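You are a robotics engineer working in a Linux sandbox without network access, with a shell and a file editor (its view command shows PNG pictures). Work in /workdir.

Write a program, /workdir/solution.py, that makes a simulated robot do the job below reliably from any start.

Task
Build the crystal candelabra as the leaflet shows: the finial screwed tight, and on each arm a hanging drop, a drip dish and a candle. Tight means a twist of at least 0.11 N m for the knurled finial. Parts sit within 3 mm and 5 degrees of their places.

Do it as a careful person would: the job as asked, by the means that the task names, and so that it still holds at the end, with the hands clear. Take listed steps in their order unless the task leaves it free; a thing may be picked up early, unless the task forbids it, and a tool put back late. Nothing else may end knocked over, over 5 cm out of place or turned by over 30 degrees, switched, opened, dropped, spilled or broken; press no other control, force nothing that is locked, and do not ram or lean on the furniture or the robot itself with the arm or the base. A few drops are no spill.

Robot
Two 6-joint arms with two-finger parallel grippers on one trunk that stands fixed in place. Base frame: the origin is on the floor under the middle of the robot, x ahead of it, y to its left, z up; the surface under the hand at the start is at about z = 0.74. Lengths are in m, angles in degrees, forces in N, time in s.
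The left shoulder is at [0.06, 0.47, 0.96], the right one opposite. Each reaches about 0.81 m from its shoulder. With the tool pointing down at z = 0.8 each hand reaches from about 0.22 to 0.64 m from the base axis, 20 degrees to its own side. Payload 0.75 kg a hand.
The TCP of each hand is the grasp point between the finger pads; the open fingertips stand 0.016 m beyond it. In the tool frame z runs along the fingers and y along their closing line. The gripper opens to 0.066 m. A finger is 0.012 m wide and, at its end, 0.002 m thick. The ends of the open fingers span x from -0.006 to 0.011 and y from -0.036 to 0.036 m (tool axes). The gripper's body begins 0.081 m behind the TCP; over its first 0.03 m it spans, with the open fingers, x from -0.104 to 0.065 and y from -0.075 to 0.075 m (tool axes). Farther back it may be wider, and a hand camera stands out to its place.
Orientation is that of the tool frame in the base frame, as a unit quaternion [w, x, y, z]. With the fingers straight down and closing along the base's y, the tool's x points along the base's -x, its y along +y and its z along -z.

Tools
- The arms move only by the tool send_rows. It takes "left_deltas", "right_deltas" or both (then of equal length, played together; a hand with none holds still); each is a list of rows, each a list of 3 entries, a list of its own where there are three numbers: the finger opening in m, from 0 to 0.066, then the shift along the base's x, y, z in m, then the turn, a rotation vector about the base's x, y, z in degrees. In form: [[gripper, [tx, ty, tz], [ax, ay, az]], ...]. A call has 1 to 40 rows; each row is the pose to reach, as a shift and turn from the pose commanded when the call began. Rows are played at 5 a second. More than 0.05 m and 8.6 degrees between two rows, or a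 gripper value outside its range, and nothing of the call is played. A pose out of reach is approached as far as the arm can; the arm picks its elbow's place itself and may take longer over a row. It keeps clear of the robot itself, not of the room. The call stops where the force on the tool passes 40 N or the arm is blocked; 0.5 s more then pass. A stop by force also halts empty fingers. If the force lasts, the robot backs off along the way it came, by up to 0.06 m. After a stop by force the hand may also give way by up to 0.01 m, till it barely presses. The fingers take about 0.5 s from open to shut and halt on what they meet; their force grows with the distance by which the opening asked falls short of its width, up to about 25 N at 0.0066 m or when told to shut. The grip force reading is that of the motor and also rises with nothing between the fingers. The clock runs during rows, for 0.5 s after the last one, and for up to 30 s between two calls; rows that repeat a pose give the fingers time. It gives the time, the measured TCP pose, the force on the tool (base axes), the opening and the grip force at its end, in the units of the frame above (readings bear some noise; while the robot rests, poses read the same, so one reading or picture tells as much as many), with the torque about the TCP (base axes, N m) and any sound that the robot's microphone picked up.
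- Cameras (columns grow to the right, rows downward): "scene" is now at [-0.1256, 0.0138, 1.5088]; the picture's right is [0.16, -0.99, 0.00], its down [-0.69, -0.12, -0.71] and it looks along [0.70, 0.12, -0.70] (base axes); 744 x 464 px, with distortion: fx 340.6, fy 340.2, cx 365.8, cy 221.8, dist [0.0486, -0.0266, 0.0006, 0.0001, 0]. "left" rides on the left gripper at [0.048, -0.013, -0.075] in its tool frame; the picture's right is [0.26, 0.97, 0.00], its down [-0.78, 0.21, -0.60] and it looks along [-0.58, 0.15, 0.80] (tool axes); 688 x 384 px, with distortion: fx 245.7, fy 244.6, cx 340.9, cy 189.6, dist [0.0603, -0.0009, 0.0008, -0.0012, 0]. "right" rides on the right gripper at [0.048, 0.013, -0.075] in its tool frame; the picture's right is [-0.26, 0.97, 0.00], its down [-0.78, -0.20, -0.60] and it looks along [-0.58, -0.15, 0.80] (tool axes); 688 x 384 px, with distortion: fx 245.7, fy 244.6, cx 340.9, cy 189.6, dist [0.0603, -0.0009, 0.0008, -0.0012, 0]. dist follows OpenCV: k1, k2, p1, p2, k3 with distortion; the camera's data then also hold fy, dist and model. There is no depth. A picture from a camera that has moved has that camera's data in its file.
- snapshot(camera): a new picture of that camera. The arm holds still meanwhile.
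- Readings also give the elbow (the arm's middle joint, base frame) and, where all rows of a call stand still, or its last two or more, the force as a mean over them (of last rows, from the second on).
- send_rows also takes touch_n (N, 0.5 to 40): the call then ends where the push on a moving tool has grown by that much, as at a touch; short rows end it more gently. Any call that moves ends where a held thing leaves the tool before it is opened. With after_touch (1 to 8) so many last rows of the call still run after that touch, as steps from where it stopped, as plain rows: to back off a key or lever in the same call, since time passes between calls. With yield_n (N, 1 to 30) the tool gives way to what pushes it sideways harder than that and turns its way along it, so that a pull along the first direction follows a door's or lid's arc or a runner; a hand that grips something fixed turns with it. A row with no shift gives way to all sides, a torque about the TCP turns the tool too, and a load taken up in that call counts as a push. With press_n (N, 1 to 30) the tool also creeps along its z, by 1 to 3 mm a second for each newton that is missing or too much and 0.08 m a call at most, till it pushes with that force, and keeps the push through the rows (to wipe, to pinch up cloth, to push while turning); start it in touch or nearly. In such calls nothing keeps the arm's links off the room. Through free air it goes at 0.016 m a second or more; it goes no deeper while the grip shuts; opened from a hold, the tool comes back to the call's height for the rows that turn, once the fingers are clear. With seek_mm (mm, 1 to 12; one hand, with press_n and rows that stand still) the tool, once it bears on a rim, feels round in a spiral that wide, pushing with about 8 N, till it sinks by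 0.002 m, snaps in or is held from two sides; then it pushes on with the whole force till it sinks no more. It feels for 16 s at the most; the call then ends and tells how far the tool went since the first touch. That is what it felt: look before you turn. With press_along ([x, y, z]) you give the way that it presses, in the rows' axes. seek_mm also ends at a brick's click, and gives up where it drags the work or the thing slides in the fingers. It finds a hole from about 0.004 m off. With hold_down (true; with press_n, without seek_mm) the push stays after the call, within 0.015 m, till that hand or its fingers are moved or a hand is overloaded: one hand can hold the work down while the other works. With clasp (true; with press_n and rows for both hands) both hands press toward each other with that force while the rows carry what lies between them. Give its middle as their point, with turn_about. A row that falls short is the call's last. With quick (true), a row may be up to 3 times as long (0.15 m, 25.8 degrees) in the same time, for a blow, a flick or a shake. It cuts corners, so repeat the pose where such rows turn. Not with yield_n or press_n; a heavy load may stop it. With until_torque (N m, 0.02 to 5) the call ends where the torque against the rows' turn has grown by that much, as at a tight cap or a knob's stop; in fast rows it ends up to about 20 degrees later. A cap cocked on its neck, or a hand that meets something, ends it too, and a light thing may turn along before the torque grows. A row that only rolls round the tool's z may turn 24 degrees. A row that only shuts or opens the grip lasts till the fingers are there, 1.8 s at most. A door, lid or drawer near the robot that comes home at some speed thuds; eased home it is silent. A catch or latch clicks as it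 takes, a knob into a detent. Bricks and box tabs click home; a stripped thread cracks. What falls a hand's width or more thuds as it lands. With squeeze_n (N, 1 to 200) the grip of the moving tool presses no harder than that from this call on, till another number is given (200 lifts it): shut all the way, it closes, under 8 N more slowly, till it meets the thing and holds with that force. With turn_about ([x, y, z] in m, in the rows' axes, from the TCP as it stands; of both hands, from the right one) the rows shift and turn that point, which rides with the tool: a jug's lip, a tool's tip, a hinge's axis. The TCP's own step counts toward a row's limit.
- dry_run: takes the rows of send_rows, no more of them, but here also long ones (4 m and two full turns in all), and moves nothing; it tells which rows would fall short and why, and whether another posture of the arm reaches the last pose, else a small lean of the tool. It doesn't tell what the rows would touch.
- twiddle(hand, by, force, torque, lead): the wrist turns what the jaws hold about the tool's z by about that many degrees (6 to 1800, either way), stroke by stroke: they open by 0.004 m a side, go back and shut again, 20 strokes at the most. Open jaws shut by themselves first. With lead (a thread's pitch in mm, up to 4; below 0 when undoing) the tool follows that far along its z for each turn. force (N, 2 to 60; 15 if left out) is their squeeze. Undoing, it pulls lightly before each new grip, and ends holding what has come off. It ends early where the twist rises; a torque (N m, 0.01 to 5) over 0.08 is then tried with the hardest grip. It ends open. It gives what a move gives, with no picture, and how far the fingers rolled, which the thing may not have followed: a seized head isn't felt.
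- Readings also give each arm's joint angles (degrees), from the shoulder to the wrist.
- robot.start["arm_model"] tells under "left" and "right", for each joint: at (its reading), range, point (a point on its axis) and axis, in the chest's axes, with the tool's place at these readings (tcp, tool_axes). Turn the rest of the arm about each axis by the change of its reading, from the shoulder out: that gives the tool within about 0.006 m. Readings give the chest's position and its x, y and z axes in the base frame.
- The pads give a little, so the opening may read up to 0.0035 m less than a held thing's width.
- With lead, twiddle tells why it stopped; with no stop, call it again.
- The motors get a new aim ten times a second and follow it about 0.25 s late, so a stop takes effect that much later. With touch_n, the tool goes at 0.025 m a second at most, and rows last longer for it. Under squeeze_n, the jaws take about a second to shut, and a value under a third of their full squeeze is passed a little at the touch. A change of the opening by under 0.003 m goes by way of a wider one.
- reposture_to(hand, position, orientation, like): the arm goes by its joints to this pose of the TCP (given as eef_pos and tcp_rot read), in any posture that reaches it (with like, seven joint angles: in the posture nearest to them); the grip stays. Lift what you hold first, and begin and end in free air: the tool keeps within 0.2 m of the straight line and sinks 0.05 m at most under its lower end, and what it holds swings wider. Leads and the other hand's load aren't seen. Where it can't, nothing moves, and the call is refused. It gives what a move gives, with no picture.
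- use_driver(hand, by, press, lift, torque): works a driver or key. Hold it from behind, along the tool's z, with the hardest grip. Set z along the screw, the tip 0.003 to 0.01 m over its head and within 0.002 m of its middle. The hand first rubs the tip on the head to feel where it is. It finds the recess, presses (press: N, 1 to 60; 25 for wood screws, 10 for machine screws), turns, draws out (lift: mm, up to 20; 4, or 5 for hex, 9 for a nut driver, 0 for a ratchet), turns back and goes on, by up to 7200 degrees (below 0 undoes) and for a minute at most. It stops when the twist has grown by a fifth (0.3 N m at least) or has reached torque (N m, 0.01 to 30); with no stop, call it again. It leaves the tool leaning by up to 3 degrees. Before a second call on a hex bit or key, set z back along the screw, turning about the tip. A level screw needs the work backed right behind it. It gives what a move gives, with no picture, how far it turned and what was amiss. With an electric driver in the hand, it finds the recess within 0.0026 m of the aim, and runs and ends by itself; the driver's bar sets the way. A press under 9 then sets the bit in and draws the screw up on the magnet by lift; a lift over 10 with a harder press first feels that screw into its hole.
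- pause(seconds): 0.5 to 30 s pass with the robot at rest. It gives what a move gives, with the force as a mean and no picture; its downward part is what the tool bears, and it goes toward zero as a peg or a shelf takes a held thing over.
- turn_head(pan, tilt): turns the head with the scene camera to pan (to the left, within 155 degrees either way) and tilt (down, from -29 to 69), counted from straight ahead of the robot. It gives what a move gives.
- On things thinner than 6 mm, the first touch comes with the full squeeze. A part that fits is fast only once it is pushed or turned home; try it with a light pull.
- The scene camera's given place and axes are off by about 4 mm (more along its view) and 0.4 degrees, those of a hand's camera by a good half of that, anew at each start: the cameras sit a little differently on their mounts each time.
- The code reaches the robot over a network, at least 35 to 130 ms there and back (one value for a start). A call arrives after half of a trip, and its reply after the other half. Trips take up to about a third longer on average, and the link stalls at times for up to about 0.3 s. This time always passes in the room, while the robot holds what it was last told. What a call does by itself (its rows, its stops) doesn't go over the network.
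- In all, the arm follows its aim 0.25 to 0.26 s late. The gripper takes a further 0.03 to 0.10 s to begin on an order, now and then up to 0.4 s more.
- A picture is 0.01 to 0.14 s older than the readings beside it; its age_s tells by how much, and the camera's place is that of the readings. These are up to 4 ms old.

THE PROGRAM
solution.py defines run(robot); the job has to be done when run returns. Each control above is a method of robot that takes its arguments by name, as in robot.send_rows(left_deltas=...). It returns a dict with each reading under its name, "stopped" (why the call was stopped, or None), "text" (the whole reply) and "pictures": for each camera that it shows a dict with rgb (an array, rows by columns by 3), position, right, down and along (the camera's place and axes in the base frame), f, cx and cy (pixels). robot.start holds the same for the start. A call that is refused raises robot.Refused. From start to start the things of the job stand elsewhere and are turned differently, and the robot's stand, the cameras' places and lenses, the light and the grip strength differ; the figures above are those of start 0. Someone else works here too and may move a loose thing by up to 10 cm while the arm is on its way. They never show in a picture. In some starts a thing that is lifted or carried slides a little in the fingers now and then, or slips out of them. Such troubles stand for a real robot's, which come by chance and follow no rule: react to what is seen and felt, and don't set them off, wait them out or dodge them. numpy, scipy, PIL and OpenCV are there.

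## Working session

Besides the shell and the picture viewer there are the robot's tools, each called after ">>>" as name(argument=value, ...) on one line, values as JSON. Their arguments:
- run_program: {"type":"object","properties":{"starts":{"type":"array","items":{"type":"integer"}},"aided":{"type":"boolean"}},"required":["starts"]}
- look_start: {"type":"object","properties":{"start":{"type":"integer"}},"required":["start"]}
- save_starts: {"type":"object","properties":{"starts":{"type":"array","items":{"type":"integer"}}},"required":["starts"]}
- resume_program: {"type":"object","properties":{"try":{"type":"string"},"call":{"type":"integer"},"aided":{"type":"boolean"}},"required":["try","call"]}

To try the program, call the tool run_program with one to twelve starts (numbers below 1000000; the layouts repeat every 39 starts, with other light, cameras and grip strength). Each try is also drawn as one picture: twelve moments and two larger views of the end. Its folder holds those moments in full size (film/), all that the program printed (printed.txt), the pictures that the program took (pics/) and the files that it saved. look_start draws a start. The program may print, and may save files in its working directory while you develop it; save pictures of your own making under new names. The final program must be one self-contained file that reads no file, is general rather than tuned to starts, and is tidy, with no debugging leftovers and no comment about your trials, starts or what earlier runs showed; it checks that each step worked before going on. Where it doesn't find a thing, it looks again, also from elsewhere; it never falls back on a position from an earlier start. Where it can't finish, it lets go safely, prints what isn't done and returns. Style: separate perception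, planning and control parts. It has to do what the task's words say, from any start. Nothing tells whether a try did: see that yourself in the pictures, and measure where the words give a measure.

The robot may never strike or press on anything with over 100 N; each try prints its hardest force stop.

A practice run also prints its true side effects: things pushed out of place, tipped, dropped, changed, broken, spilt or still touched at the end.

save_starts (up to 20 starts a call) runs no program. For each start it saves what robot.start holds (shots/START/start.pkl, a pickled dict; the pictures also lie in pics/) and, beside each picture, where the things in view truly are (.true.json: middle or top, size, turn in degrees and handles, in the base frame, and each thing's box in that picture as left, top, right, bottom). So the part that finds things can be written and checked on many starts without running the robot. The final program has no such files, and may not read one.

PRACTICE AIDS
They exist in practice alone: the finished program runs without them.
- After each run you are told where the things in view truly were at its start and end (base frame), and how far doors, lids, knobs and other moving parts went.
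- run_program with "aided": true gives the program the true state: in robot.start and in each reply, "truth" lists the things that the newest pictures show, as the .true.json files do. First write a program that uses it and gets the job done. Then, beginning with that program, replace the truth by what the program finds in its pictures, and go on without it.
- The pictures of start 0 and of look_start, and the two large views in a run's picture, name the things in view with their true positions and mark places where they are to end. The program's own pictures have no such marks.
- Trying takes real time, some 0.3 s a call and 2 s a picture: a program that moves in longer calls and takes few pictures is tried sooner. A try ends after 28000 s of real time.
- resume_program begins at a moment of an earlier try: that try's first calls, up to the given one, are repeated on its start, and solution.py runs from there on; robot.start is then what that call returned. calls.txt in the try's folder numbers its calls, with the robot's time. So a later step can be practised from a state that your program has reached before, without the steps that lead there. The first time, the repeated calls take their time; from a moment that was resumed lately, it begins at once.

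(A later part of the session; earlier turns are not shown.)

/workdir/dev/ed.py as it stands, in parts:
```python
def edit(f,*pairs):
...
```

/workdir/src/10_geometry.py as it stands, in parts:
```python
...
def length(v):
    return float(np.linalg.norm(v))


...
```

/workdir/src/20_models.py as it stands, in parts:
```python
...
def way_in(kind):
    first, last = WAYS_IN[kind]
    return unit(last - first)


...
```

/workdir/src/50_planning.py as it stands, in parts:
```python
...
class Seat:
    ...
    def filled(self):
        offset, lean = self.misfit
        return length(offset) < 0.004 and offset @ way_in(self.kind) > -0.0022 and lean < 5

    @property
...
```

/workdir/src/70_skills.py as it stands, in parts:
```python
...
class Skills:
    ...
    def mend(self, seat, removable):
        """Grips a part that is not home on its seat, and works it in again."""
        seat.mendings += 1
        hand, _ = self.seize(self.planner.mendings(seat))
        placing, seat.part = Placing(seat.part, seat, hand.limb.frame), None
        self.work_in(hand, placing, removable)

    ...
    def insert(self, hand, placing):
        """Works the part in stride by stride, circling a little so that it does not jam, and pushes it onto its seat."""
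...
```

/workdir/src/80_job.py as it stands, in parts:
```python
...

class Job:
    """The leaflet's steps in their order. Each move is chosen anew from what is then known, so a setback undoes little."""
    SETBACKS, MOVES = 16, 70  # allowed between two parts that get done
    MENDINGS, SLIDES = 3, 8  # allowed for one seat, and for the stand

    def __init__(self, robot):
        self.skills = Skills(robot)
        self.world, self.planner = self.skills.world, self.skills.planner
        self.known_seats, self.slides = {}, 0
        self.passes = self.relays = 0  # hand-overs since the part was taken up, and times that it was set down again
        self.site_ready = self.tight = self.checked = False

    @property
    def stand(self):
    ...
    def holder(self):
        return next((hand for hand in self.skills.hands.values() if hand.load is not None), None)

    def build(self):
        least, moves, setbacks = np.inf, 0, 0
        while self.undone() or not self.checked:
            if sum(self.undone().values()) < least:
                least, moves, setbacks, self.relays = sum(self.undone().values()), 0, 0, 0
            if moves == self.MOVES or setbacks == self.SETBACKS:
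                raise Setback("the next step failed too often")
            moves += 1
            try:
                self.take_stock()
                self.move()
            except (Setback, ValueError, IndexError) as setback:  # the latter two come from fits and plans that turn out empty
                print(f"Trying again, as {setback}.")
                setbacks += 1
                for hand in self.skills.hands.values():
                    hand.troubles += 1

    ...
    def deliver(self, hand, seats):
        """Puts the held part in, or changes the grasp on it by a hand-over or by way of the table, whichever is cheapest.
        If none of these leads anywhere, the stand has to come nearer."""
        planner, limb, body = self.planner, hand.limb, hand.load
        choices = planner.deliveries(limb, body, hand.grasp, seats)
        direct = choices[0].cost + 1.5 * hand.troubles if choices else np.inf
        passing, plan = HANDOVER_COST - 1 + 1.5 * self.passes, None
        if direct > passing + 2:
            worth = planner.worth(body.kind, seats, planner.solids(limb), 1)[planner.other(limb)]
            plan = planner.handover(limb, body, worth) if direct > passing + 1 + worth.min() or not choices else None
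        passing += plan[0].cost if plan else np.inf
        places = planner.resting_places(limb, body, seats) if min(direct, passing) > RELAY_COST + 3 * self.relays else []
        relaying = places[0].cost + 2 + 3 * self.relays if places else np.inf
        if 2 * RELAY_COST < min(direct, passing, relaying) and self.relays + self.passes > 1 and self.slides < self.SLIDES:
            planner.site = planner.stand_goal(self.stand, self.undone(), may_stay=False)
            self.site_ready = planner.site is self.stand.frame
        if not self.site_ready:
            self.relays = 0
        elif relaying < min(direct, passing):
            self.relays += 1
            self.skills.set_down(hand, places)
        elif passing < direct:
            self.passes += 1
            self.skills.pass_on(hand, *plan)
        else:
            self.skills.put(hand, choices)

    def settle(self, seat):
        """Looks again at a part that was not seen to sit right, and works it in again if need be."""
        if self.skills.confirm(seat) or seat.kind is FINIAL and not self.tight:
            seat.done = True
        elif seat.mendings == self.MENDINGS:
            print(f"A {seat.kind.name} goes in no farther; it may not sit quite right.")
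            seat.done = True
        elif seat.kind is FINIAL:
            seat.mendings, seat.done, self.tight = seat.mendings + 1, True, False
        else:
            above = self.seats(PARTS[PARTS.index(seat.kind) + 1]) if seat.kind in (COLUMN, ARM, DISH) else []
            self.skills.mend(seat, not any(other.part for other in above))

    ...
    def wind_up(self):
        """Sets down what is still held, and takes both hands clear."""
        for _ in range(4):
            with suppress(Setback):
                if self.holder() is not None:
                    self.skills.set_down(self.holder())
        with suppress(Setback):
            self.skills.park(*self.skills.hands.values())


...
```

```bash
cd /workdir && export OMP_NUM_THREADS=1 OPENBLAS_NUM_THREADS=1 && python - <<'E'
import sys; sys.path.insert(0,'dev'); from ed import edit
edit('src/50_planning.py',('''        offset, lean = self.misfit
        return length(offset) < 0.004 and offset @ way_in(self.kind) > -0.0022 and lean < 5''',
'''        offset, lean = self.misfit
        short = 0.0011 if self.kind is DROP else 0.0022  # a drop can still creep outward in its fork
        return length(offset) < 0.004 and offset @ way_in(self.kind) > -short and lean < 5'''))
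edit('src/80_job.py',
('''class Job:
''','''MISHAPS = Setback, ValueError, IndexError  # the latter two come from fits and plans that turn out empty


class Job:
'''),
('''            except (Setback, ValueError, IndexError) as setback:  # the latter two come from fits and plans that turn out empty
''','''            except MISHAPS as setback:
'''),
('''        else:
            self.skills.put(hand, choices)''','''        else:
            self.checked = False
            self.skills.put(hand, choices)'''),
('''            self.skills.mend(seat, not any''','''            self.checked = False
            self.skills.mend(seat, not any'''),
('''            with suppress(Setback):
                if self.holder()''','''            with suppress(*MISHAPS):
                if self.holder()'''),
('''        with suppress(Setback):
            self.skills.park''','''        with suppress(*MISHAPS):
            self.skills.park'''))
E
sed -n 1,14p src/80_job.py; grep -n "checked" dev/tail.py dev/dry.py; cat src/30_pictures.py
```

```text
# ======================================================================================================================
# The job
# ======================================================================================================================


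MISHAPS = Setback, ValueError, IndexError  # the latter two come from fits and plans that turn out empty


class Job:
    """The leaflet's steps in their order. Each move is chosen anew from what is then known, so a setback undoes little."""
    SETBACKS, MOVES = 16, 70  # allowed between two parts that get done
    MENDINGS, SLIDES = 3, 8  # allowed for one seat, and for the stand
dev/tail.py:146:    if UNTIL: job.undone = lambda f=job.undone: {k: n for k, n in f().items() if PARTS.index(k) < PARTS.index(UNTIL)}; job.checked = True


# ======================================================================================================================
# Perception: pictures and model edges
# ======================================================================================================================

CELL, PLAN_CORNER, PLAN_SHAPE = 0.003, np.array([0.12, -0.75]), (240, 540)  # the floor plan covers the arms' reach
GLASS_WEIGHT = 0.3  # how far the edges of clear glass are trusted


def ramp(values, low, high):
    return np.clip((values - low) / (high - low), 0, 1).astype(np.float32)


def sample(image, places):
    places = np.asarray(places, np.float32)
    return cv2.remap(image, places[..., 0], places[..., 1], cv2.INTER_LINEAR, borderMode=cv2.BORDER_REPLICATE)


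def given_frame(data):
    """The camera frame that comes with a picture."""
    u, _, v = np.linalg.svd(np.array([data["right"], data["down"], data["along"]], float).T)
    return pose(data["position"], u @ v)


class Picture:
    """An undistorted picture, its colour cues, and how the arms stood when it was taken."""

    def __init__(self, camera, data, postures):
        self.camera, self.postures = camera, postures
        self.focal, self.centre = np.array([data["f"], data["fy"]]), np.array([data["cx"], data["cy"]])
        self.size = np.array(data["rgb"].shape[1::-1])
        matrix = np.array([[data["f"], 0, data["cx"]], [0, data["fy"], data["cy"]], [0, 0, 1]])
        source = cv2.initUndistortRectifyMap(matrix, np.array(data["dist"], float), None, matrix,
                                             tuple(self.size.tolist()), cv2.CV_32FC2)[0]
        self.rgb = cv2.remap(np.ascontiguousarray(data["rgb"]), source, None, cv2.INTER_CUBIC,
                             borderMode=cv2.BORDER_REPLICATE)
        self.valid = ((source > 3) & (source < self.size - 4)).all(-1)
        self.lab = cv2.cvtColor(self.rgb.astype(np.float32) / 255, cv2.COLOR_RGB2Lab) * np.float32([0.6, 1, 1])
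        self.cues = self.colour_cues()
        self.slopes, self.testimony = {}, {}

    def colour_cues(self):
        """For some materials, how much each pixel looks like it, from 0 to 1."""
        smooth = cv2.GaussianBlur(self.rgb.astype(np.float32), (0, 0), 0.6)
        red, green, blue = np.moveaxis(np.log(smooth + 6), -1, 0)
        yellow = 2 * green - red - blue
        plain = self.valid & (np.abs(yellow - 0.07) < 0.12) & (smooth[..., 0] > 110) & (smooth[..., 0] < 250)
        yellow -= np.median(yellow[plain]) if plain.mean() > 0.02 else 0.07
        lit, clipped = ramp(smooth.max(-1), 45, 75), ramp(smooth[..., 0], 246, 254)
        brass = ramp(yellow - 0.07 * clipped, 0.07, 0.2) * lit
        streak = ramp(cv2.morphologyEx(smooth[..., 1], cv2.MORPH_TOPHAT, np.ones((11, 11))), 15, 45) * ramp(red - blue, 0.03, 0.1)
        shine = np.maximum(streak, ramp(smooth[..., 1], 236, 250)) * (0.4 + 0.5 * cv2.dilate(brass, np.ones((9, 9))))
        pink = ramp(-yellow, 0.1, 0.25) * lit
        return {BRASS: np.maximum(brass, shine), PINK: pink, CREAM: 1 - np.maximum(brass, pink),
                SHADE: ramp(-smooth.max(-1), -130, -70)}

    @cached_property
    def warmth(self):
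        """The log of red over blue: high on wood, low on wax and below zero on the boards."""
        smooth = cv2.GaussianBlur(self.rgb.astype(np.float32), (0, 0), 1.0)
        return np.log((smooth[..., 0] + 20) / (smooth[..., 2] + 20))

    def likely(self, material):
        """A cue to search by; wax is told from the wood around it."""
        if material != CREAM:
            return self.cues[material]
        wood = np.percentile(self.warmth[self.valid & (self.lab[..., 0] > 30)], 70)
        return ramp(wood - self.warmth, 0.06, 0.14) * ramp(self.warmth, -0.08, -0.01) * ramp(self.lab[..., 0], 30, 38)

    def project(self, points):
        return points[..., :2] / np.maximum(points[..., 2:], 1e-3) * self.focal + self.centre

    def rays(self, pixels):
        return np.insert((pixels - self.centre) / self.focal, 2, 1, axis=-1)

    def shows(self, pixels):
        inside = ((pixels > 0) & (pixels < self.size - 1)).all(-1)
        column, row = np.moveaxis(np.where(inside[..., None], pixels + 0.5, 0).astype(int), -1, 0)
        return inside & self.valid[row, column]

    def slope_map(self, material):
        """Per pixel: the direction of any edge as a double angle, and the slope of the material's cue."""
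        if material not in self.slopes:
            slope = lambda image, *way: cv2.Sobel(cv2.GaussianBlur(image, (0, 0), 1.0), -1, *way) / 8
            if material is None:
                gx, gy = slope(self.lab, 1, 0), slope(self.lab, 0, 1)
                xx, xy, yy = (gx * gx).sum(-1), (gx * gy).sum(-1), (gy * gy).sum(-1)
                layers = np.dstack([xx - yy, 2 * xy]) / (xx + yy + 2)[..., None]
            else:
                layers = 5 * np.dstack([slope(self.cues[material], 1, 0), slope(self.cues[material], 0, 1)])
            self.slopes[material] = cv2.GaussianBlur(layers * self.valid[..., None], (0, 0), 1.3)
        return self.slopes[material]


@dataclass
class Outline:
    """Points on the edges that a model shows to a camera."""
    points: np.ndarray  # in the model's frame
    pixels: np.ndarray
    normals: np.ndarray  # in the picture, pointing away from the nearer face
    rim: np.ndarray  # true on the silhouette, false on creases
    material: np.ndarray

    def __len__(self):
        return len(self.points)

    def __getitem__(self, which):
        return Outline(*(values[which] for values in vars(self).values()))


class View:
    """A picture with its camera's frame and the things that stand in the way in it."""

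    def __init__(self, picture, frame, solids=(), balls=np.zeros((0, 4))):
        self.picture, self.frame, self.to_camera = picture, frame, inverse(frame)
        self.screens = {key: self.facets(mesh, place) for key, mesh, place in solids if self.may_show(mesh, place)}
        self.balls = np.c_[apply(self.to_camera, balls[:, :3]), balls[:, 3]]

    def pixels(self, points):
        return self.picture.project(apply(self.to_camera, points))

    def from_above(self, image, height):
        """An image of this view, laid onto the cells of the floor plan at a height."""
        plane = self.to_camera[:3] @ np.c_[[CELL, 0, 0, 0], [0, CELL, 0, 0], [*PLAN_CORNER, height, 1]]
        matrix = (np.r_[np.c_[np.diag(self.picture.focal), self.picture.centre], [Z]] @ plane)[:, [1, 0, 2]]
        return cv2.warpPerspective(image, matrix, PLAN_SHAPE[::-1], flags=cv2.WARP_INVERSE_MAP | cv2.INTER_LINEAR)

    def may_show(self, mesh, place):
        middle = apply(self.to_camera @ place, mesh.middle)
        spread = (self.picture.size / 2 + 10) / self.picture.focal
        return bool((np.abs(middle[:2]) - spread * middle[2] < mesh.radius * np.hypot(1, spread)).all())

    def facets(self, mesh, place):
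        """The triangles that face the camera, as rows of (column, row, depth), and their materials."""
        local = self.to_camera @ place
        facing = mesh.normals @ inverse(local)[:3, 3] > mesh.offsets
        vertices = apply(local, mesh.vertices)
        facing &= (vertices[mesh.faces, 2] > 0.004).all(1)
        return np.c_[self.picture.project(vertices), vertices[:, 2]][mesh.faces[facing]], mesh.material[facing]

    def hidden(self, pixels, depths, own, key):
        """Which points lie behind the model's own triangles, other things or the robot."""
        facets = np.concatenate([own] + [screen[0] for other, screen in self.screens.items() if other is not key])
        low, high = facets[..., :2].min(1), facets[..., :2].max(1)
        near = (high > pixels.min(0)).all(1) & (low < pixels.max(0)).all(1) & (facets[..., 2].min(1) < depths.max())
        facets, low, high = facets[near], low[near], high[near]
        column, row = pixels.T[..., None]
        i, j = np.nonzero((column > low[:, 0]) & (column < high[:, 0]) & (row > low[:, 1]) & (row < high[:, 1]))
        spokes = facets[j, :, :2] - pixels[i, None]
        shares = spokes[:, [1, 2, 0], 0] * spokes[:, [2, 0, 1], 1] - spokes[:, [1, 2, 0], 1] * spokes[:, [2, 0, 1], 0]
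        shares /= shares.sum(1, keepdims=True) + 1e-12
        covered = np.zeros(len(pixels), bool)
        covered[i[(shares > 0).all(1) & ((shares / facets[j, :, 2]).sum(1) > 1 / (depths[i] - 0.0008))]] = True
        return covered | screened(np.zeros(3), self.picture.rays(pixels) * depths[:, None], self.balls)

    def outline(self, mesh, place, key=None, most=260):
        """Evenly spaced points on the model's visible edges."""
        local = self.to_camera @ place
        facing = mesh.normals @ inverse(local)[:3, 3] > mesh.offsets
        first, second = facing[mesh.beside].T
        vertices = apply(local, mesh.vertices)
        edges = np.flatnonzero(((first != second) | (first & mesh.sharp)) & (vertices[mesh.edges, 2] > 0.03).any(1))
        ends = vertices[mesh.edges[edges]]
        behind = np.maximum(0.03 - ends[..., 2:], 0) / np.maximum(np.abs(ends[:, ::-1, 2:] - ends[..., 2:]), 1e-9)
        ends = ends + behind * (ends[:, ::-1] - ends)
        runs = np.diff(self.picture.project(ends), axis=1)[:, 0]
        marks = np.r_[0, np.cumsum(np.linalg.norm(runs, axis=1))]
        at = np.arange(1, marks[-1], np.clip(marks[-1] / most, 2, 8))
        k = np.searchsorted(marks, at) - 1
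        share = (at - marks[k]) / (marks[k + 1] - marks[k])
        weights = np.c_[1 - share, share] / ends[k, :, 2]
        points = (ends[k] * weights[..., None]).sum(1) / weights.sum(1, keepdims=True)
        pixels, normals = self.picture.project(points), unit(runs[k])[:, ::-1] * [1, -1]
        faces = np.where(first[edges], *mesh.beside[edges].T)[k]
        inward = self.picture.project(0.98 * points + 0.02 * vertices[mesh.faces[faces]].mean(1)) - pixels
        normals *= np.where((inward * normals).sum(1) > 0, -1, 1)[:, None]
        line = Outline(apply(inverse(local), points), pixels, normals, (first != second)[edges][k], mesh.material[faces])
        shown = self.picture.shows(pixels)
        line, depths = line[shown], points[shown, 2]
        if not len(line):
            return line
        beside = line.pixels + 0.3 * line.normals * line.rim[:, None]
        return line[~self.hidden(beside, depths, self.facets(mesh, place)[0], key)]

    def flow(self, points, pivot):
        """How the pixels of points move with a small shift and a small turn about the pivot: (n, 2, 6)."""
        seen = apply(self.to_camera, points)
        rows = self.frame[:3, :2].T - (seen[:, :2] / seen[:, 2:])[..., None] * self.frame[:3, 2]
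        rows = rows * (self.picture.focal / seen[:, 2:])[..., None]
        return np.concatenate([rows, np.cross((points - pivot)[:, None], rows)], axis=-1)

    def edges_near(self, line, reach):
        """For each outline point: how far along its normal the likeliest edge lies, and how clear that edge is."""
        steps = np.arange(-reach - 2, reach + 2.01, 0.5)
        places = line.pixels[:, None] + line.normals[:, None] * steps[:, None]
        sideways = 1.2 * line.normals[:, None, ::-1] * [1, -1]
        colours = sum(sample(self.picture.lab, places + k * sideways) for k in (-1, 0, 1)) / 3
        contrast = np.linalg.norm(colours[:, 6:-2] - colours[:, 2:-6], axis=-1)
        merit = np.minimum(contrast, 16) / 16
        for material in set(line.material) & set(self.picture.cues):
            mine = line.material == material
            cue = sample(self.picture.cues[material], places[mine])
            inner, outer = np.maximum(cue[:, :-8], cue[:, 2:-6]), cue[:, 8:]
            merit[mine] *= 0.3 + 0.7 * inner + np.maximum(inner - outer, 0) * line.rim[mine, None]
        steps = steps[4:-4]
        merit[:, 1:-1] *= (contrast[:, 1:-1] >= contrast[:, 2:]) & (contrast[:, 1:-1] > contrast[:, :-2])
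        k = 1 + (merit * np.exp(-(steps / reach) ** 2))[:, 1:-1].argmax(1)
        rows = np.arange(len(line))
        before, peak, after = (contrast[rows, k + d] for d in (-1, 0, 1))
        offsets = steps[k] + np.clip(0.25 * (before - after) / np.minimum(before - 2 * peak + after, -1e-6), -0.5, 0.5)
        return offsets, ramp(peak, 2, 8) * ramp(merit[rows, k], 0.05, 0.45) * np.where(line.material == GLASS, GLASS_WEIGHT, 1)

    def likeness(self, line, pixels):
        """How well the outline matches the picture when its points lie at other pixels; one value for each set."""
        nx, ny = line.normals.T
        score = np.einsum("kni,ni->k", sample(self.picture.slope_map(None), pixels), np.c_[nx * nx - ny * ny, 2 * nx * ny])
        for material in set(line.material[line.rim]) & set(self.picture.cues):
            mine = line.rim & (line.material == material)
            score -= np.einsum("kni,ni->k", sample(self.picture.slope_map(material), pixels[:, mine]), line.normals[mine])
        return score


def best_sample(score, mean, root, rounds=6, count=500):
    """Cross-entropy search for the best vector near mean; root scales unit noise, and far-off vectors cost a little."""
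    random = np.random.default_rng(0)
    centre, spread = np.zeros(root.shape[1]), np.eye(root.shape[1]) * 1.3
    for _ in range(rounds):
        noise = centre + random.normal(size=(count, len(centre))) @ spread.T
        best = noise[np.argsort(0.004 * (noise ** 2).sum(1) - score(mean + noise @ root.T))[:count // 20]]
        centre, spread = best[:count // 60].mean(0), np.linalg.cholesky(0.8 * np.cov(best.T) + 0.12 * spread @ spread.T)
    return mean + root @ centre


@dataclass
class Fit:
    frame: np.ndarray
    step: np.ndarray  # the shift of the model's middle, and the turn about it, from the first guess
    information: np.ndarray
    pull: np.ndarray  # the information vector that belongs to it
    surprise: float  # the step's squared size in units of the spread
    points: int  # visible outline points
    support: float  # their share that lies on an edge in the picture
    colour: float  # their share that has the right colour on its inner side
    glass: float  # the share of the outline of clear glass, if it has one, that lies near an edge
    doubt: float  # how many pixels wide the search was

    @property
    def sound(self):
        return (self.support > 0.45 and self.colour > 0.55 - 0.3 * ramp(self.support, 0.68, 0.85)
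                and self.surprise < 30 and self.points * self.support > min(4 * self.doubt, 40))

    @property
    def amiss(self):
        """Whether the picture speaks against the thing being there."""
        agreement = self.support * max(self.colour, ramp(self.support, 0.65, 0.9))
        return self.points > 25 and agreement < 0.3 or self.points > 80 and self.support < 0.45

    @property
    def testimony(self):
        """1 if the picture clearly shows the thing there, -1 if it ought to and does not, and otherwise 0."""
        if self.sound and self.glass > 0.3:
            return 1
        return -int(self.points > 25 and (self.support < 0.65 or self.glass < 0.2))


def fit_model(kind, guess, spread, views, key=None):
    """Moves a model from the guess, within the spread (a 6 x 6 covariance), onto the edges in the views."""
    mesh, middle = kind.mesh, apply(guess, kind.mesh.middle)
    moved = lambda step: shifted(turned_about(guess, rotation(step[3:]), middle), step[:3])
    lines = [(view, view.outline(mesh, guess, key)) for view in views if view.may_show(mesh, guess)]
    lines = [(view, line) for view, line in lines if len(line) >= 8]
    if not lines:
        return None
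    flows = [view.flow(apply(guess, line.points), middle) for view, line in lines]
    doubt = max(np.sqrt(np.einsum("nai,ij,naj->n", flow, spread, flow).mean()) for flow in flows)
    step, prior = np.zeros(6), np.linalg.inv(spread)
    if doubt > 3:
        def score(steps):
            return sum(view.likeness(line, line.pixels + (steps @ flow.reshape(-1, 6).T).reshape(len(steps), -1, 2))
                       for (view, line), flow in zip(lines, flows)) / sum(len(line) for _, line in lines)
        step = best_sample(score, step, np.linalg.cholesky(spread))
    for turn, reach in enumerate((6, 4, 3, 2.5, 2, 2) if doubt > 1.5 else (3.5, 2.5, 2)):
        frame = moved(step)
        if turn in (0, 2) and doubt > 1.5:
            lines = [(view, view.outline(mesh, frame, key)) for view, _ in lines]
            lines = [(view, line) for view, line in lines if len(line)]
        information, slope, hits, colours, glints = np.zeros((6, 6)), np.zeros(6), [], [], []
        for view, line in lines:
            points = apply(frame, line.points)
            line.pixels = view.pixels(points)
            coarse = np.clip(0.095 / np.median(apply(view.to_camera, points)[:, 2]), 1, 2)  # near edges show the model's faults
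            offsets, clear = view.edges_near(line, reach * coarse)
            rows = np.einsum("na,nai->ni", line.normals, view.flow(points, middle + step[:3]))
            weights = clear / (1 + (offsets / (0.45 * reach * coarse)) ** 2) ** 2 * min(1.0, 150 / len(line)) / coarse ** 2
            information += rows.T @ (rows * weights[:, None])
            slope += rows.T @ (weights * offsets)
            hits.append(((np.abs(offsets) < 1.2 * coarse) & (clear > 0.25))[line.material != GLASS])
            glints += list((clear / GLASS_WEIGHT * (np.abs(offsets) < 2 * coarse))[line.material == GLASS])
            for material in set(line.material) & {BRASS, PINK, CREAM}:
                inner = (line.pixels - 1.5 * line.normals)[None, line.material == material]
                colours.append(sample(view.picture.cues[material], inner)[0] > 0.3)
        if kind.round:
            spinless = np.eye(6) - np.outer(*[np.r_[0, 0, 0, frame[:3, 2]]] * 2)
            information, slope = spinless @ information @ spinless, spinless @ slope
        pull = slope + information @ step
        step = np.linalg.solve(information + prior, pull)
    hits = np.concatenate(hits or [[]])
    if len(hits) < 8:
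        return None
    return Fit(moved(step), step, information, pull, step @ prior @ step, len(hits), hits.mean(),
               np.concatenate(colours).mean() if colours else 1.0, np.mean(glints) if len(glints) > 15 else 1.0, doubt)
```

```bash
cd /workdir && cat src/32_world.py
```

```text
# ======================================================================================================================
# Perception: one estimate of the arms' errors, the cameras' mounts and the places of all things
# ======================================================================================================================


def spread_of(shift, turn):
    """A 6 x 6 covariance from standard deviations in mm and degrees, each one value or three."""
    return np.diag(np.r_[np.broadcast_to(shift, 3) * MM, np.radians(np.broadcast_to(turn, 3))] ** 2)


def turned_spread(spread, turn):
    both = np.kron(np.eye(2), turn)
    return both @ spread @ both.T


def lever(offset):
    """Carries a small shift and turn to a point at that offset."""
    return np.block([[np.eye(3), -skew(offset)], [np.zeros((3, 3)), np.eye(3)]])


@dataclass(eq=False)
class Body:
    """A thing or a camera, placed on its parent: another body, a limb, or the room if None."""
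    kind: Kind
    local: np.ndarray
    parent: object = None
    slots: slice = None
    misses: int = 0  # pictures in a row that should have shown it there and did not
    sure: bool = False  # whether it is certain which way round it lies

    @property
    def frame(self):
        return self.local if self.parent is None else self.parent.frame @ self.local

    @property
    def middle(self):
        return apply(self.frame, self.kind.mesh.middle)

    @property
    def root(self):
        return self.parent.root if isinstance(self.parent, Body) else self.parent or self

    def correct(self, error):
        self.local = nudged(self.local, error)

    def motion(self, point, size):
        """How the estimate's errors shift and turn this body, taken at a point: a 6 x size matrix."""
        rows = np.zeros((6, size)) if self.parent is None else self.parent.motion(point, size)
        axes = np.eye(3) if self.parent is None else self.parent.frame[:3, :3]
        rows[:, self.slots] = lever(point - self.frame[:3, 3]) @ np.kron(np.eye(2), axes)
        return rows


class Limb:
    """An arm as it truly stands: its readings, the joints' zero errors, its base's shift and a little play."""
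    PLAY = spread_of(0.5, 0.15)
    SPREAD = block_diag(np.diag(np.radians([1.0, 0.4, 0.5, 3.2, 1.8, 1.5]) ** 2), 0.005 ** 2 * np.eye(3), PLAY)

    def __init__(self, side, joints, opening):
        self.side, self.joints, self.opening = side, joints, opening
        self.zeros, self.base, self.play, self.slots = np.zeros(6), np.zeros(3), np.zeros(6), None

    @property
    def frame(self):
        return nudged(self.linkage(self.joints)[0], self.play)

    def linkage(self, joints):
        tools, elbows = linkage(self.side, joints + self.zeros)
        return shifted(tools, self.base), elbows + self.base

    def joints_for(self, tools):
        """The readings at which the tool is truly at these frames, and their room to the limits."""
        joints = joints_for(self.side, pose(tools[..., :3, 3] - self.base - self.play[:3],
                                            rotation(-self.play[3:]) @ tools[..., :3, :3]))[0]
        bend = joints[..., 2] - STRETCHED
        return joints - self.zeros, np.min([joint_room(joints - self.zeros), bend, 0.6 * bend], axis=0)

    def spheres(self, joints, opening):
        """The centres and radii of spheres over gripper and forearm, for an array of postures."""
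        tools, elbows = self.linkage(joints)
        hand = hand_spheres(opening)
        centres = apply(tools, hand[:, :3])
        forearm = centres[..., -1:, :] + (elbows[..., None, :] - centres[..., -1:, :]) * np.linspace(0.13, 1, 7)[:, None]
        return np.concatenate([centres, forearm], axis=-2), np.r_[hand[:, 3], [0.04] * 7]

    def correct(self, error):
        self.zeros, self.base, self.play = self.zeros + np.degrees(error[:6]), self.base + error[6:9], self.play + error[9:]

    def motion(self, point, size):
        tools = self.linkage(self.joints + np.r_[np.zeros((1, 6)), 0.01 * np.eye(6)])[0]
        by_joint = np.array([difference(tool, tools[0]) for tool in tools[1:]]).T / np.radians(0.01)
        rows = np.zeros((6, size))
        rows[:, self.slots] = lever(point - tools[0, :3, 3]) @ np.c_[by_joint, np.eye(6)[:, :3], np.eye(6)]
        return rows


def finger_mesh(opening, margin=0.0):
    """Both fingers in the tool frame; with a margin, also their knuckles."""
    def section(z):
        x0, x1, y0, y1 = np.array(finger_section(z * MM)) / MM + np.array([-1, 1, -0.4, 1]) * margin
        return [(x1, y1, z), (x0, y0 + 0.45 * (y1 - y0), z), (x0, y0, z), (x1, y0, z)]
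    pieces = [skin([section(-55), section(14.2 + margin), np.mean(section(14.2 + margin), axis=0) + np.zeros((4, 3))], SHADE)]
    if margin:
        pieces.append(box((-20, 26), (4, 35), (-70, -35), SHADE))
    pieces = [(vertices + [0, opening / MM / 2, 0], faces, material) for vertices, faces, material in pieces]
    return Mesh(*pieces, *[(vertices * [1, -1, 1], faces[:, ::-1], material) for vertices, faces, material in pieces])


@dataclass
class Sighting:
    view: View
    fit: Fit
    rows: np.ndarray  # how the estimate's errors move the body before the camera
    floor: np.ndarray  # the spread that even a perfect fit leaves


def evident(body, pictures, least):
    """Whether at least so many pictures show the body where it is believed to be, and few speak against it."""
    told = Counter(picture.testimony.get(body) for picture in pictures)
    return told[1] >= least and told[1] > 2 * told[-1]


def disputed(body, pictures):
    return any(picture.testimony.get(body) == -1 for picture in pictures)


class World:
    """A Kalman filter over limbs, cameras and things, fed with model fits in pictures."""

    def __init__(self, postures):
        self.covariance = np.zeros((0, 0))
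        self.nodes, self.bodies, self.cameras = [], [], {}
        self.limbs = {side: self.enrol(Limb(side, *postures[side]), Limb.SPREAD) for side in SIDES}

    def enrol(self, node, spread):
        node.slots = slice(len(self.covariance), len(self.covariance) + len(spread))
        self.covariance = block_diag(self.covariance, spread)
        self.nodes.append(node)
        return node

    def mount_camera(self, name, local):
        spread = spread_of(4.5, 0.45) if name == "scene" else spread_of(2.0, 0.25)
        self.cameras[name] = self.enrol(Body(None, local, self.limbs.get(name)), spread)

    def add(self, kind, frame, spread):
        self.bodies.append(self.enrol(Body(kind, frame), spread))
        return self.bodies[-1]

    def remove(self, body):
        for child in [other for other in self.bodies if other.parent is body]:
            self.attach(child, None)
        self.bodies.remove(body)

    def held_by(self, limb):
        return next((body for body in self.bodies if body.parent is limb), None)

    def all(self, *kinds):
        return [body for body in self.bodies if body.kind in kinds]

    def missing(self, kind):
        return kind.count - len(self.all(kind))

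    def crowded(self, kind, frame):
        """Whether a part at this frame would be inside another part or the table."""
        points = apply(frame, kind.core)
        return points[:, 2].min() < TABLE - 0.005 or any(
            (body.kind.distance(apply(inverse(body.frame), points)) < 0.002).mean() > 0.15 for body in self.all(STAND, *PARTS))

    def floor(self, points):
        """The height of table or board under each point."""
        on_board = [(np.abs(apply(inverse(board.frame), points)[..., :2]) < BOARD_HALF).all(-1)
                    for board in self.all(ARM_BOARD, CANDLE_BOARD)]
        return np.where(np.any(on_board, axis=0), BOARD_TOP, TABLE)

    def on_the_table(self, points):
        """Whether points are surely over the table: within the reach of both boards, front to back and side to side."""
        corners = [apply(board.frame, board.kind.mesh.vertices)[:, :2] for board in self.all(ARM_BOARD, CANDLE_BOARD)]
        low, high = np.array([each.min(0) for each in corners]), np.array([each.max(0) for each in corners])
        return ((points[..., :2] > (low[:, 0].max(), low[:, 1].min())) & (points[..., :2] < (high[:, 0].min(), high[:, 1].max()))).all(-1)

    def near_the_work(self, points):
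        corners = np.concatenate([apply(body.frame, body.kind.mesh.vertices) for body in self.all(STAND, ARM_BOARD, CANDLE_BOARD)])
        return ((points > corners.min(0) - 0.24) & (points < corners.max(0) + 0.24)).all(-1)

    def relative_motion(self, node, reference, point):
        size = len(self.covariance)
        return node.motion(point, size) - (0 if reference is None else reference.motion(point, size))

    def fuse(self, rows, information, pull, floor):
        shared = self.covariance @ rows.T
        gain = shared @ np.linalg.inv(np.eye(len(rows)) + information @ (rows @ shared + floor))
        error = gain @ pull
        self.covariance -= gain @ information @ shared.T
        self.covariance = (self.covariance + self.covariance.T) / 2
        for node in self.nodes:
            node.correct(error[node.slots])

    def loosen(self, body, spread):
        """The body may have moved on its parent by that much, in the room's axes and about its middle."""
        axes = np.eye(3) if body.parent is None else body.parent.frame[:3, :3]
        carry = lever(body.frame[:3, 3] - body.middle)
        self.covariance[body.slots, body.slots] += turned_spread(carry @ spread @ carry.T, axes.T)

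    @staticmethod
    def play(body, pivot, spread):
        """The spread of a movement of the body, given at a pivot frame and in its axes, as loosen takes it."""
        carry = lever(body.middle - pivot[:3, 3])
        return carry @ turned_spread(spread, pivot[:3, :3]) @ carry.T

    def grip(self, limb, body, grasp):
        """The shutting fingers have drawn the gripped stretch into their middle plane, and now carry the body."""
        self.attach(body, limb)
        self.loosen(body, self.play(body, limb.frame @ pose(PAD), spread_of([0.6, 2.5, 0.6], [3, 1.5, 2.5])))
        spot, closing = apply(body.frame @ grasp.frame, PAD), limb.frame[:3, 1]
        axis = body.frame[:3, :3] @ grasp.axis
        rows = block_diag(closing, np.cross(axis, closing)) @ self.relative_motion(body, limb, spot)
        information = np.diag([0.0004 ** -2, 0.02 ** -2])
        self.fuse(rows, information, information @ [closing @ (limb.frame[:3, 3] - spot), -closing @ axis], 0)

    def place(self, body, local, spread, pivot=np.zeros(3)):
        """Forgets what was known of the body's place on its parent: it is now here, within a spread about a point of it."""
        body.local, carry = local, lever(-pivot)
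        self.covariance[body.slots] = self.covariance[:, body.slots] = 0
        self.covariance[body.slots, body.slots] = turned_spread(carry @ spread @ carry.T, local[:3, :3])

    def attach(self, body, parent):
        """From now on the body moves with this parent."""
        frame, base = body.frame, np.eye(4) if parent is None else parent.frame
        change = np.eye(len(self.covariance))
        change[body.slots] = np.kron(np.eye(2), base[:3, :3].T) @ self.relative_motion(body, parent, frame[:3, 3])
        self.covariance = change @ self.covariance @ change.T
        body.parent, body.local = parent, inverse(base) @ frame

    def set_postures(self, postures):
        """New readings; what was known of an arm's play fades with the way that it has gone."""
        for side, (joints, opening) in postures.items():
            limb = self.limbs[side]
            kept = np.exp(-np.abs(joints - limb.joints).max() / 30)
            play = slice(limb.slots.stop - 6, limb.slots.stop)
            self.covariance[play] *= kept
            self.covariance[:, play] *= kept
            self.covariance[play, play] += (1 - kept ** 2) * Limb.PLAY
            limb.joints, limb.opening, limb.play = joints, opening, kept * limb.play

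    def postures(self):
        return {side: (limb.joints, limb.opening) for side, limb in self.limbs.items()}

    def view(self, picture, without=()):
        """The picture with the camera and the things where they are now believed to have been."""
        camera = self.cameras[picture.camera]
        solids = [(body, body.kind.mesh, body.frame) for body in self.bodies if body not in without]
        balls, frame = [], camera.local
        for side, (joints, opening) in picture.postures.items():
            limb = self.limbs[side]
            tool = limb.frame if np.array_equal(joints, limb.joints) else limb.linkage(joints)[0]
            if camera.parent is limb:
                frame = tool @ camera.local
                solids.append((limb, finger_mesh(opening, 1.2), tool))
            else:
                balls.append(np.c_[limb.spheres(joints, opening)])
        return View(picture, frame, solids, np.concatenate(balls))

    def sighting(self, view, body, slack):
        """Fits a body that may have moved by the slack."""
        camera, radius = self.cameras[view.picture.camera], body.kind.mesh.radius
        view.frame, view.to_camera = camera.frame, inverse(camera.frame)
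        sight = body.middle - view.frame[:3, 3]
        floor = turned_spread(spread_of(length(sight) * np.array([0.8, 0.8, 1.5 + 0.25 / radius]), 0.012 / radius),
                              aligning(Z, sight))
        rows = self.relative_motion(body, camera, body.middle)
        fit = fit_model(body.kind, body.frame, rows @ self.covariance @ rows.T + 4 * floor + slack, [view], body)
        return fit and Sighting(view, fit, rows, floor)

    def surprise(self, sightings):
        """The squared size of the fits' steps, taken together, in units of what was to be expected."""
        rows, step = np.concatenate([each.rows for each in sightings]), np.concatenate([each.fit.step for each in sightings])
        information = block_diag(*[each.fit.information for each in sightings])
        spread = rows @ self.covariance @ rows.T + 4 * block_diag(*[each.floor for each in sightings])
        return step @ information @ np.linalg.solve(np.eye(len(step)) + spread @ information, step)

    def measure(self, views, body, slack):
        """Fits a body in views of one moment, and learns from the sound fits; of two that disagree, from the richer one."""
        sightings = [each for each in (self.sighting(view, body, slack) for view in views) if each]
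        sound = [each for each in sightings if each.fit.sound]
        if any(self.surprise([each]) > 12 for each in sound):
            self.loosen(body, slack)
        if len(sound) > 1 and self.surprise(sound) > 20 + max(self.surprise([each]) for each in sound):
            sound = [max(sound, key=lambda each: each.fit.support * each.fit.points)]
        if sound:
            self.fuse(np.concatenate([each.rows for each in sound]), block_diag(*[each.fit.information for each in sound]),
                      np.concatenate([each.fit.pull for each in sound]),
                      block_diag(*[each.floor + np.diag((0.1 * each.fit.step) ** 2) for each in sound]))
            for view in views:
                view.screens[body] = view.facets(body.kind.mesh, body.frame)
        return sightings

    def observe(self, pictures, slacks={}):
        """Learns from fresh pictures of one moment: from the things that show most first, and from those with a slack last."""
        views, shown = {}, Counter()
        for view in map(self.view, pictures):
            for body in self.bodies:
                near = view.picture.camera == "scene" or length(body.middle - view.frame[:3, 3]) - body.kind.mesh.radius < 0.36
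                if near and body in view.screens:
                    views.setdefault(body, []).append(view)
                    shown[body] += len(view.outline(body.kind.mesh, body.frame, body, 1))
        steady = []
        for body in sorted(views, key=lambda body: (body in slacks, -shown[body])):
            sightings = self.measure(views[body], body, slacks.get(body, np.zeros((6, 6))))
            if body in slacks and not any(each.fit.sound for each in sightings):
                sightings = self.measure(views[body], body, 12 * slacks[body])
            for each in sightings:
                each.view.picture.testimony[body] = each.fit.testimony
            body.misses += sum(each.fit.amiss for each in sightings)
            if any(each.fit.sound for each in sightings):
                steady += [body] if body in slacks or isinstance(body.root, Limb) else [body, body.root]
        for body in steady:
            body.misses = 0
        return pictures

    def observe_fingers(self, picture):
        """The fingers' outline tells where the camera sits on its hand."""
        camera = self.cameras[picture.camera]
        fingers = Kind("fingers", finger_mesh(camera.parent.opening), round=False)
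        knuckles = [(None, Mesh(box((-20, 26), (-80, 80), (-70, -33), SHADE)), camera.parent.frame)]
        rows = self.relative_motion(camera.parent, camera, apply(camera.parent.frame, fingers.mesh.middle))
        floor = spread_of(0.4, 0.2)
        fit = fit_model(fingers, camera.parent.frame, rows @ self.covariance @ rows.T + floor,
                        [View(picture, camera.frame, knuckles)], fingers)
        if fit is not None and fit.support > 0.35:
            self.fuse(rows, fit.information, fit.pull, floor)
        return fit
```

```bash
cd /workdir && export OMP_NUM_THREADS=1 OPENBLAS_NUM_THREADS=1 && python - <<'E'
import sys; sys.path.insert(0,'dev'); from ed import edit
edit('src/80_job.py',('''=====


MISHAPS''','''=====

MISHAPS'''))
E
(python dev/dry.py 3 > /tmp/d1 2>&1 &) ; python dev/dry.py 20 > /tmp/d2 2>&1; sleep 15; cat /tmp/d1 /tmp/d2 | cut -c1-260; python dev/tidy.py; python dev/build.py; cp -r src backup/src_028; cp solution.py backup/solution_028.py; tail -5 solution.py
```

```text
3 ok missing [] calls 640 rows 5721 pass 4 down 0 slide 1 nowit 0 noroute 0 tight 0 cpu89 []
20 ok missing [] calls 677 rows 5954 pass 5 down 1 slide 1 nowit 0 noroute 0 tight 1 cpu96 []
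unused local votes layer
unused local votes layer
unused name layer 1322
unused name layer 1323
3049 lines; longest 138 >120: 101 >130: 16
3049 lines
        job.build()
        print("The candelabra is built.")
    except Exception as setback:
        print(f"Stopped, as {setback}. Not done:", ", ".join(f"{count} x {kind.name}" for kind, count in job.undone().items()))
    job.wind_up()
```

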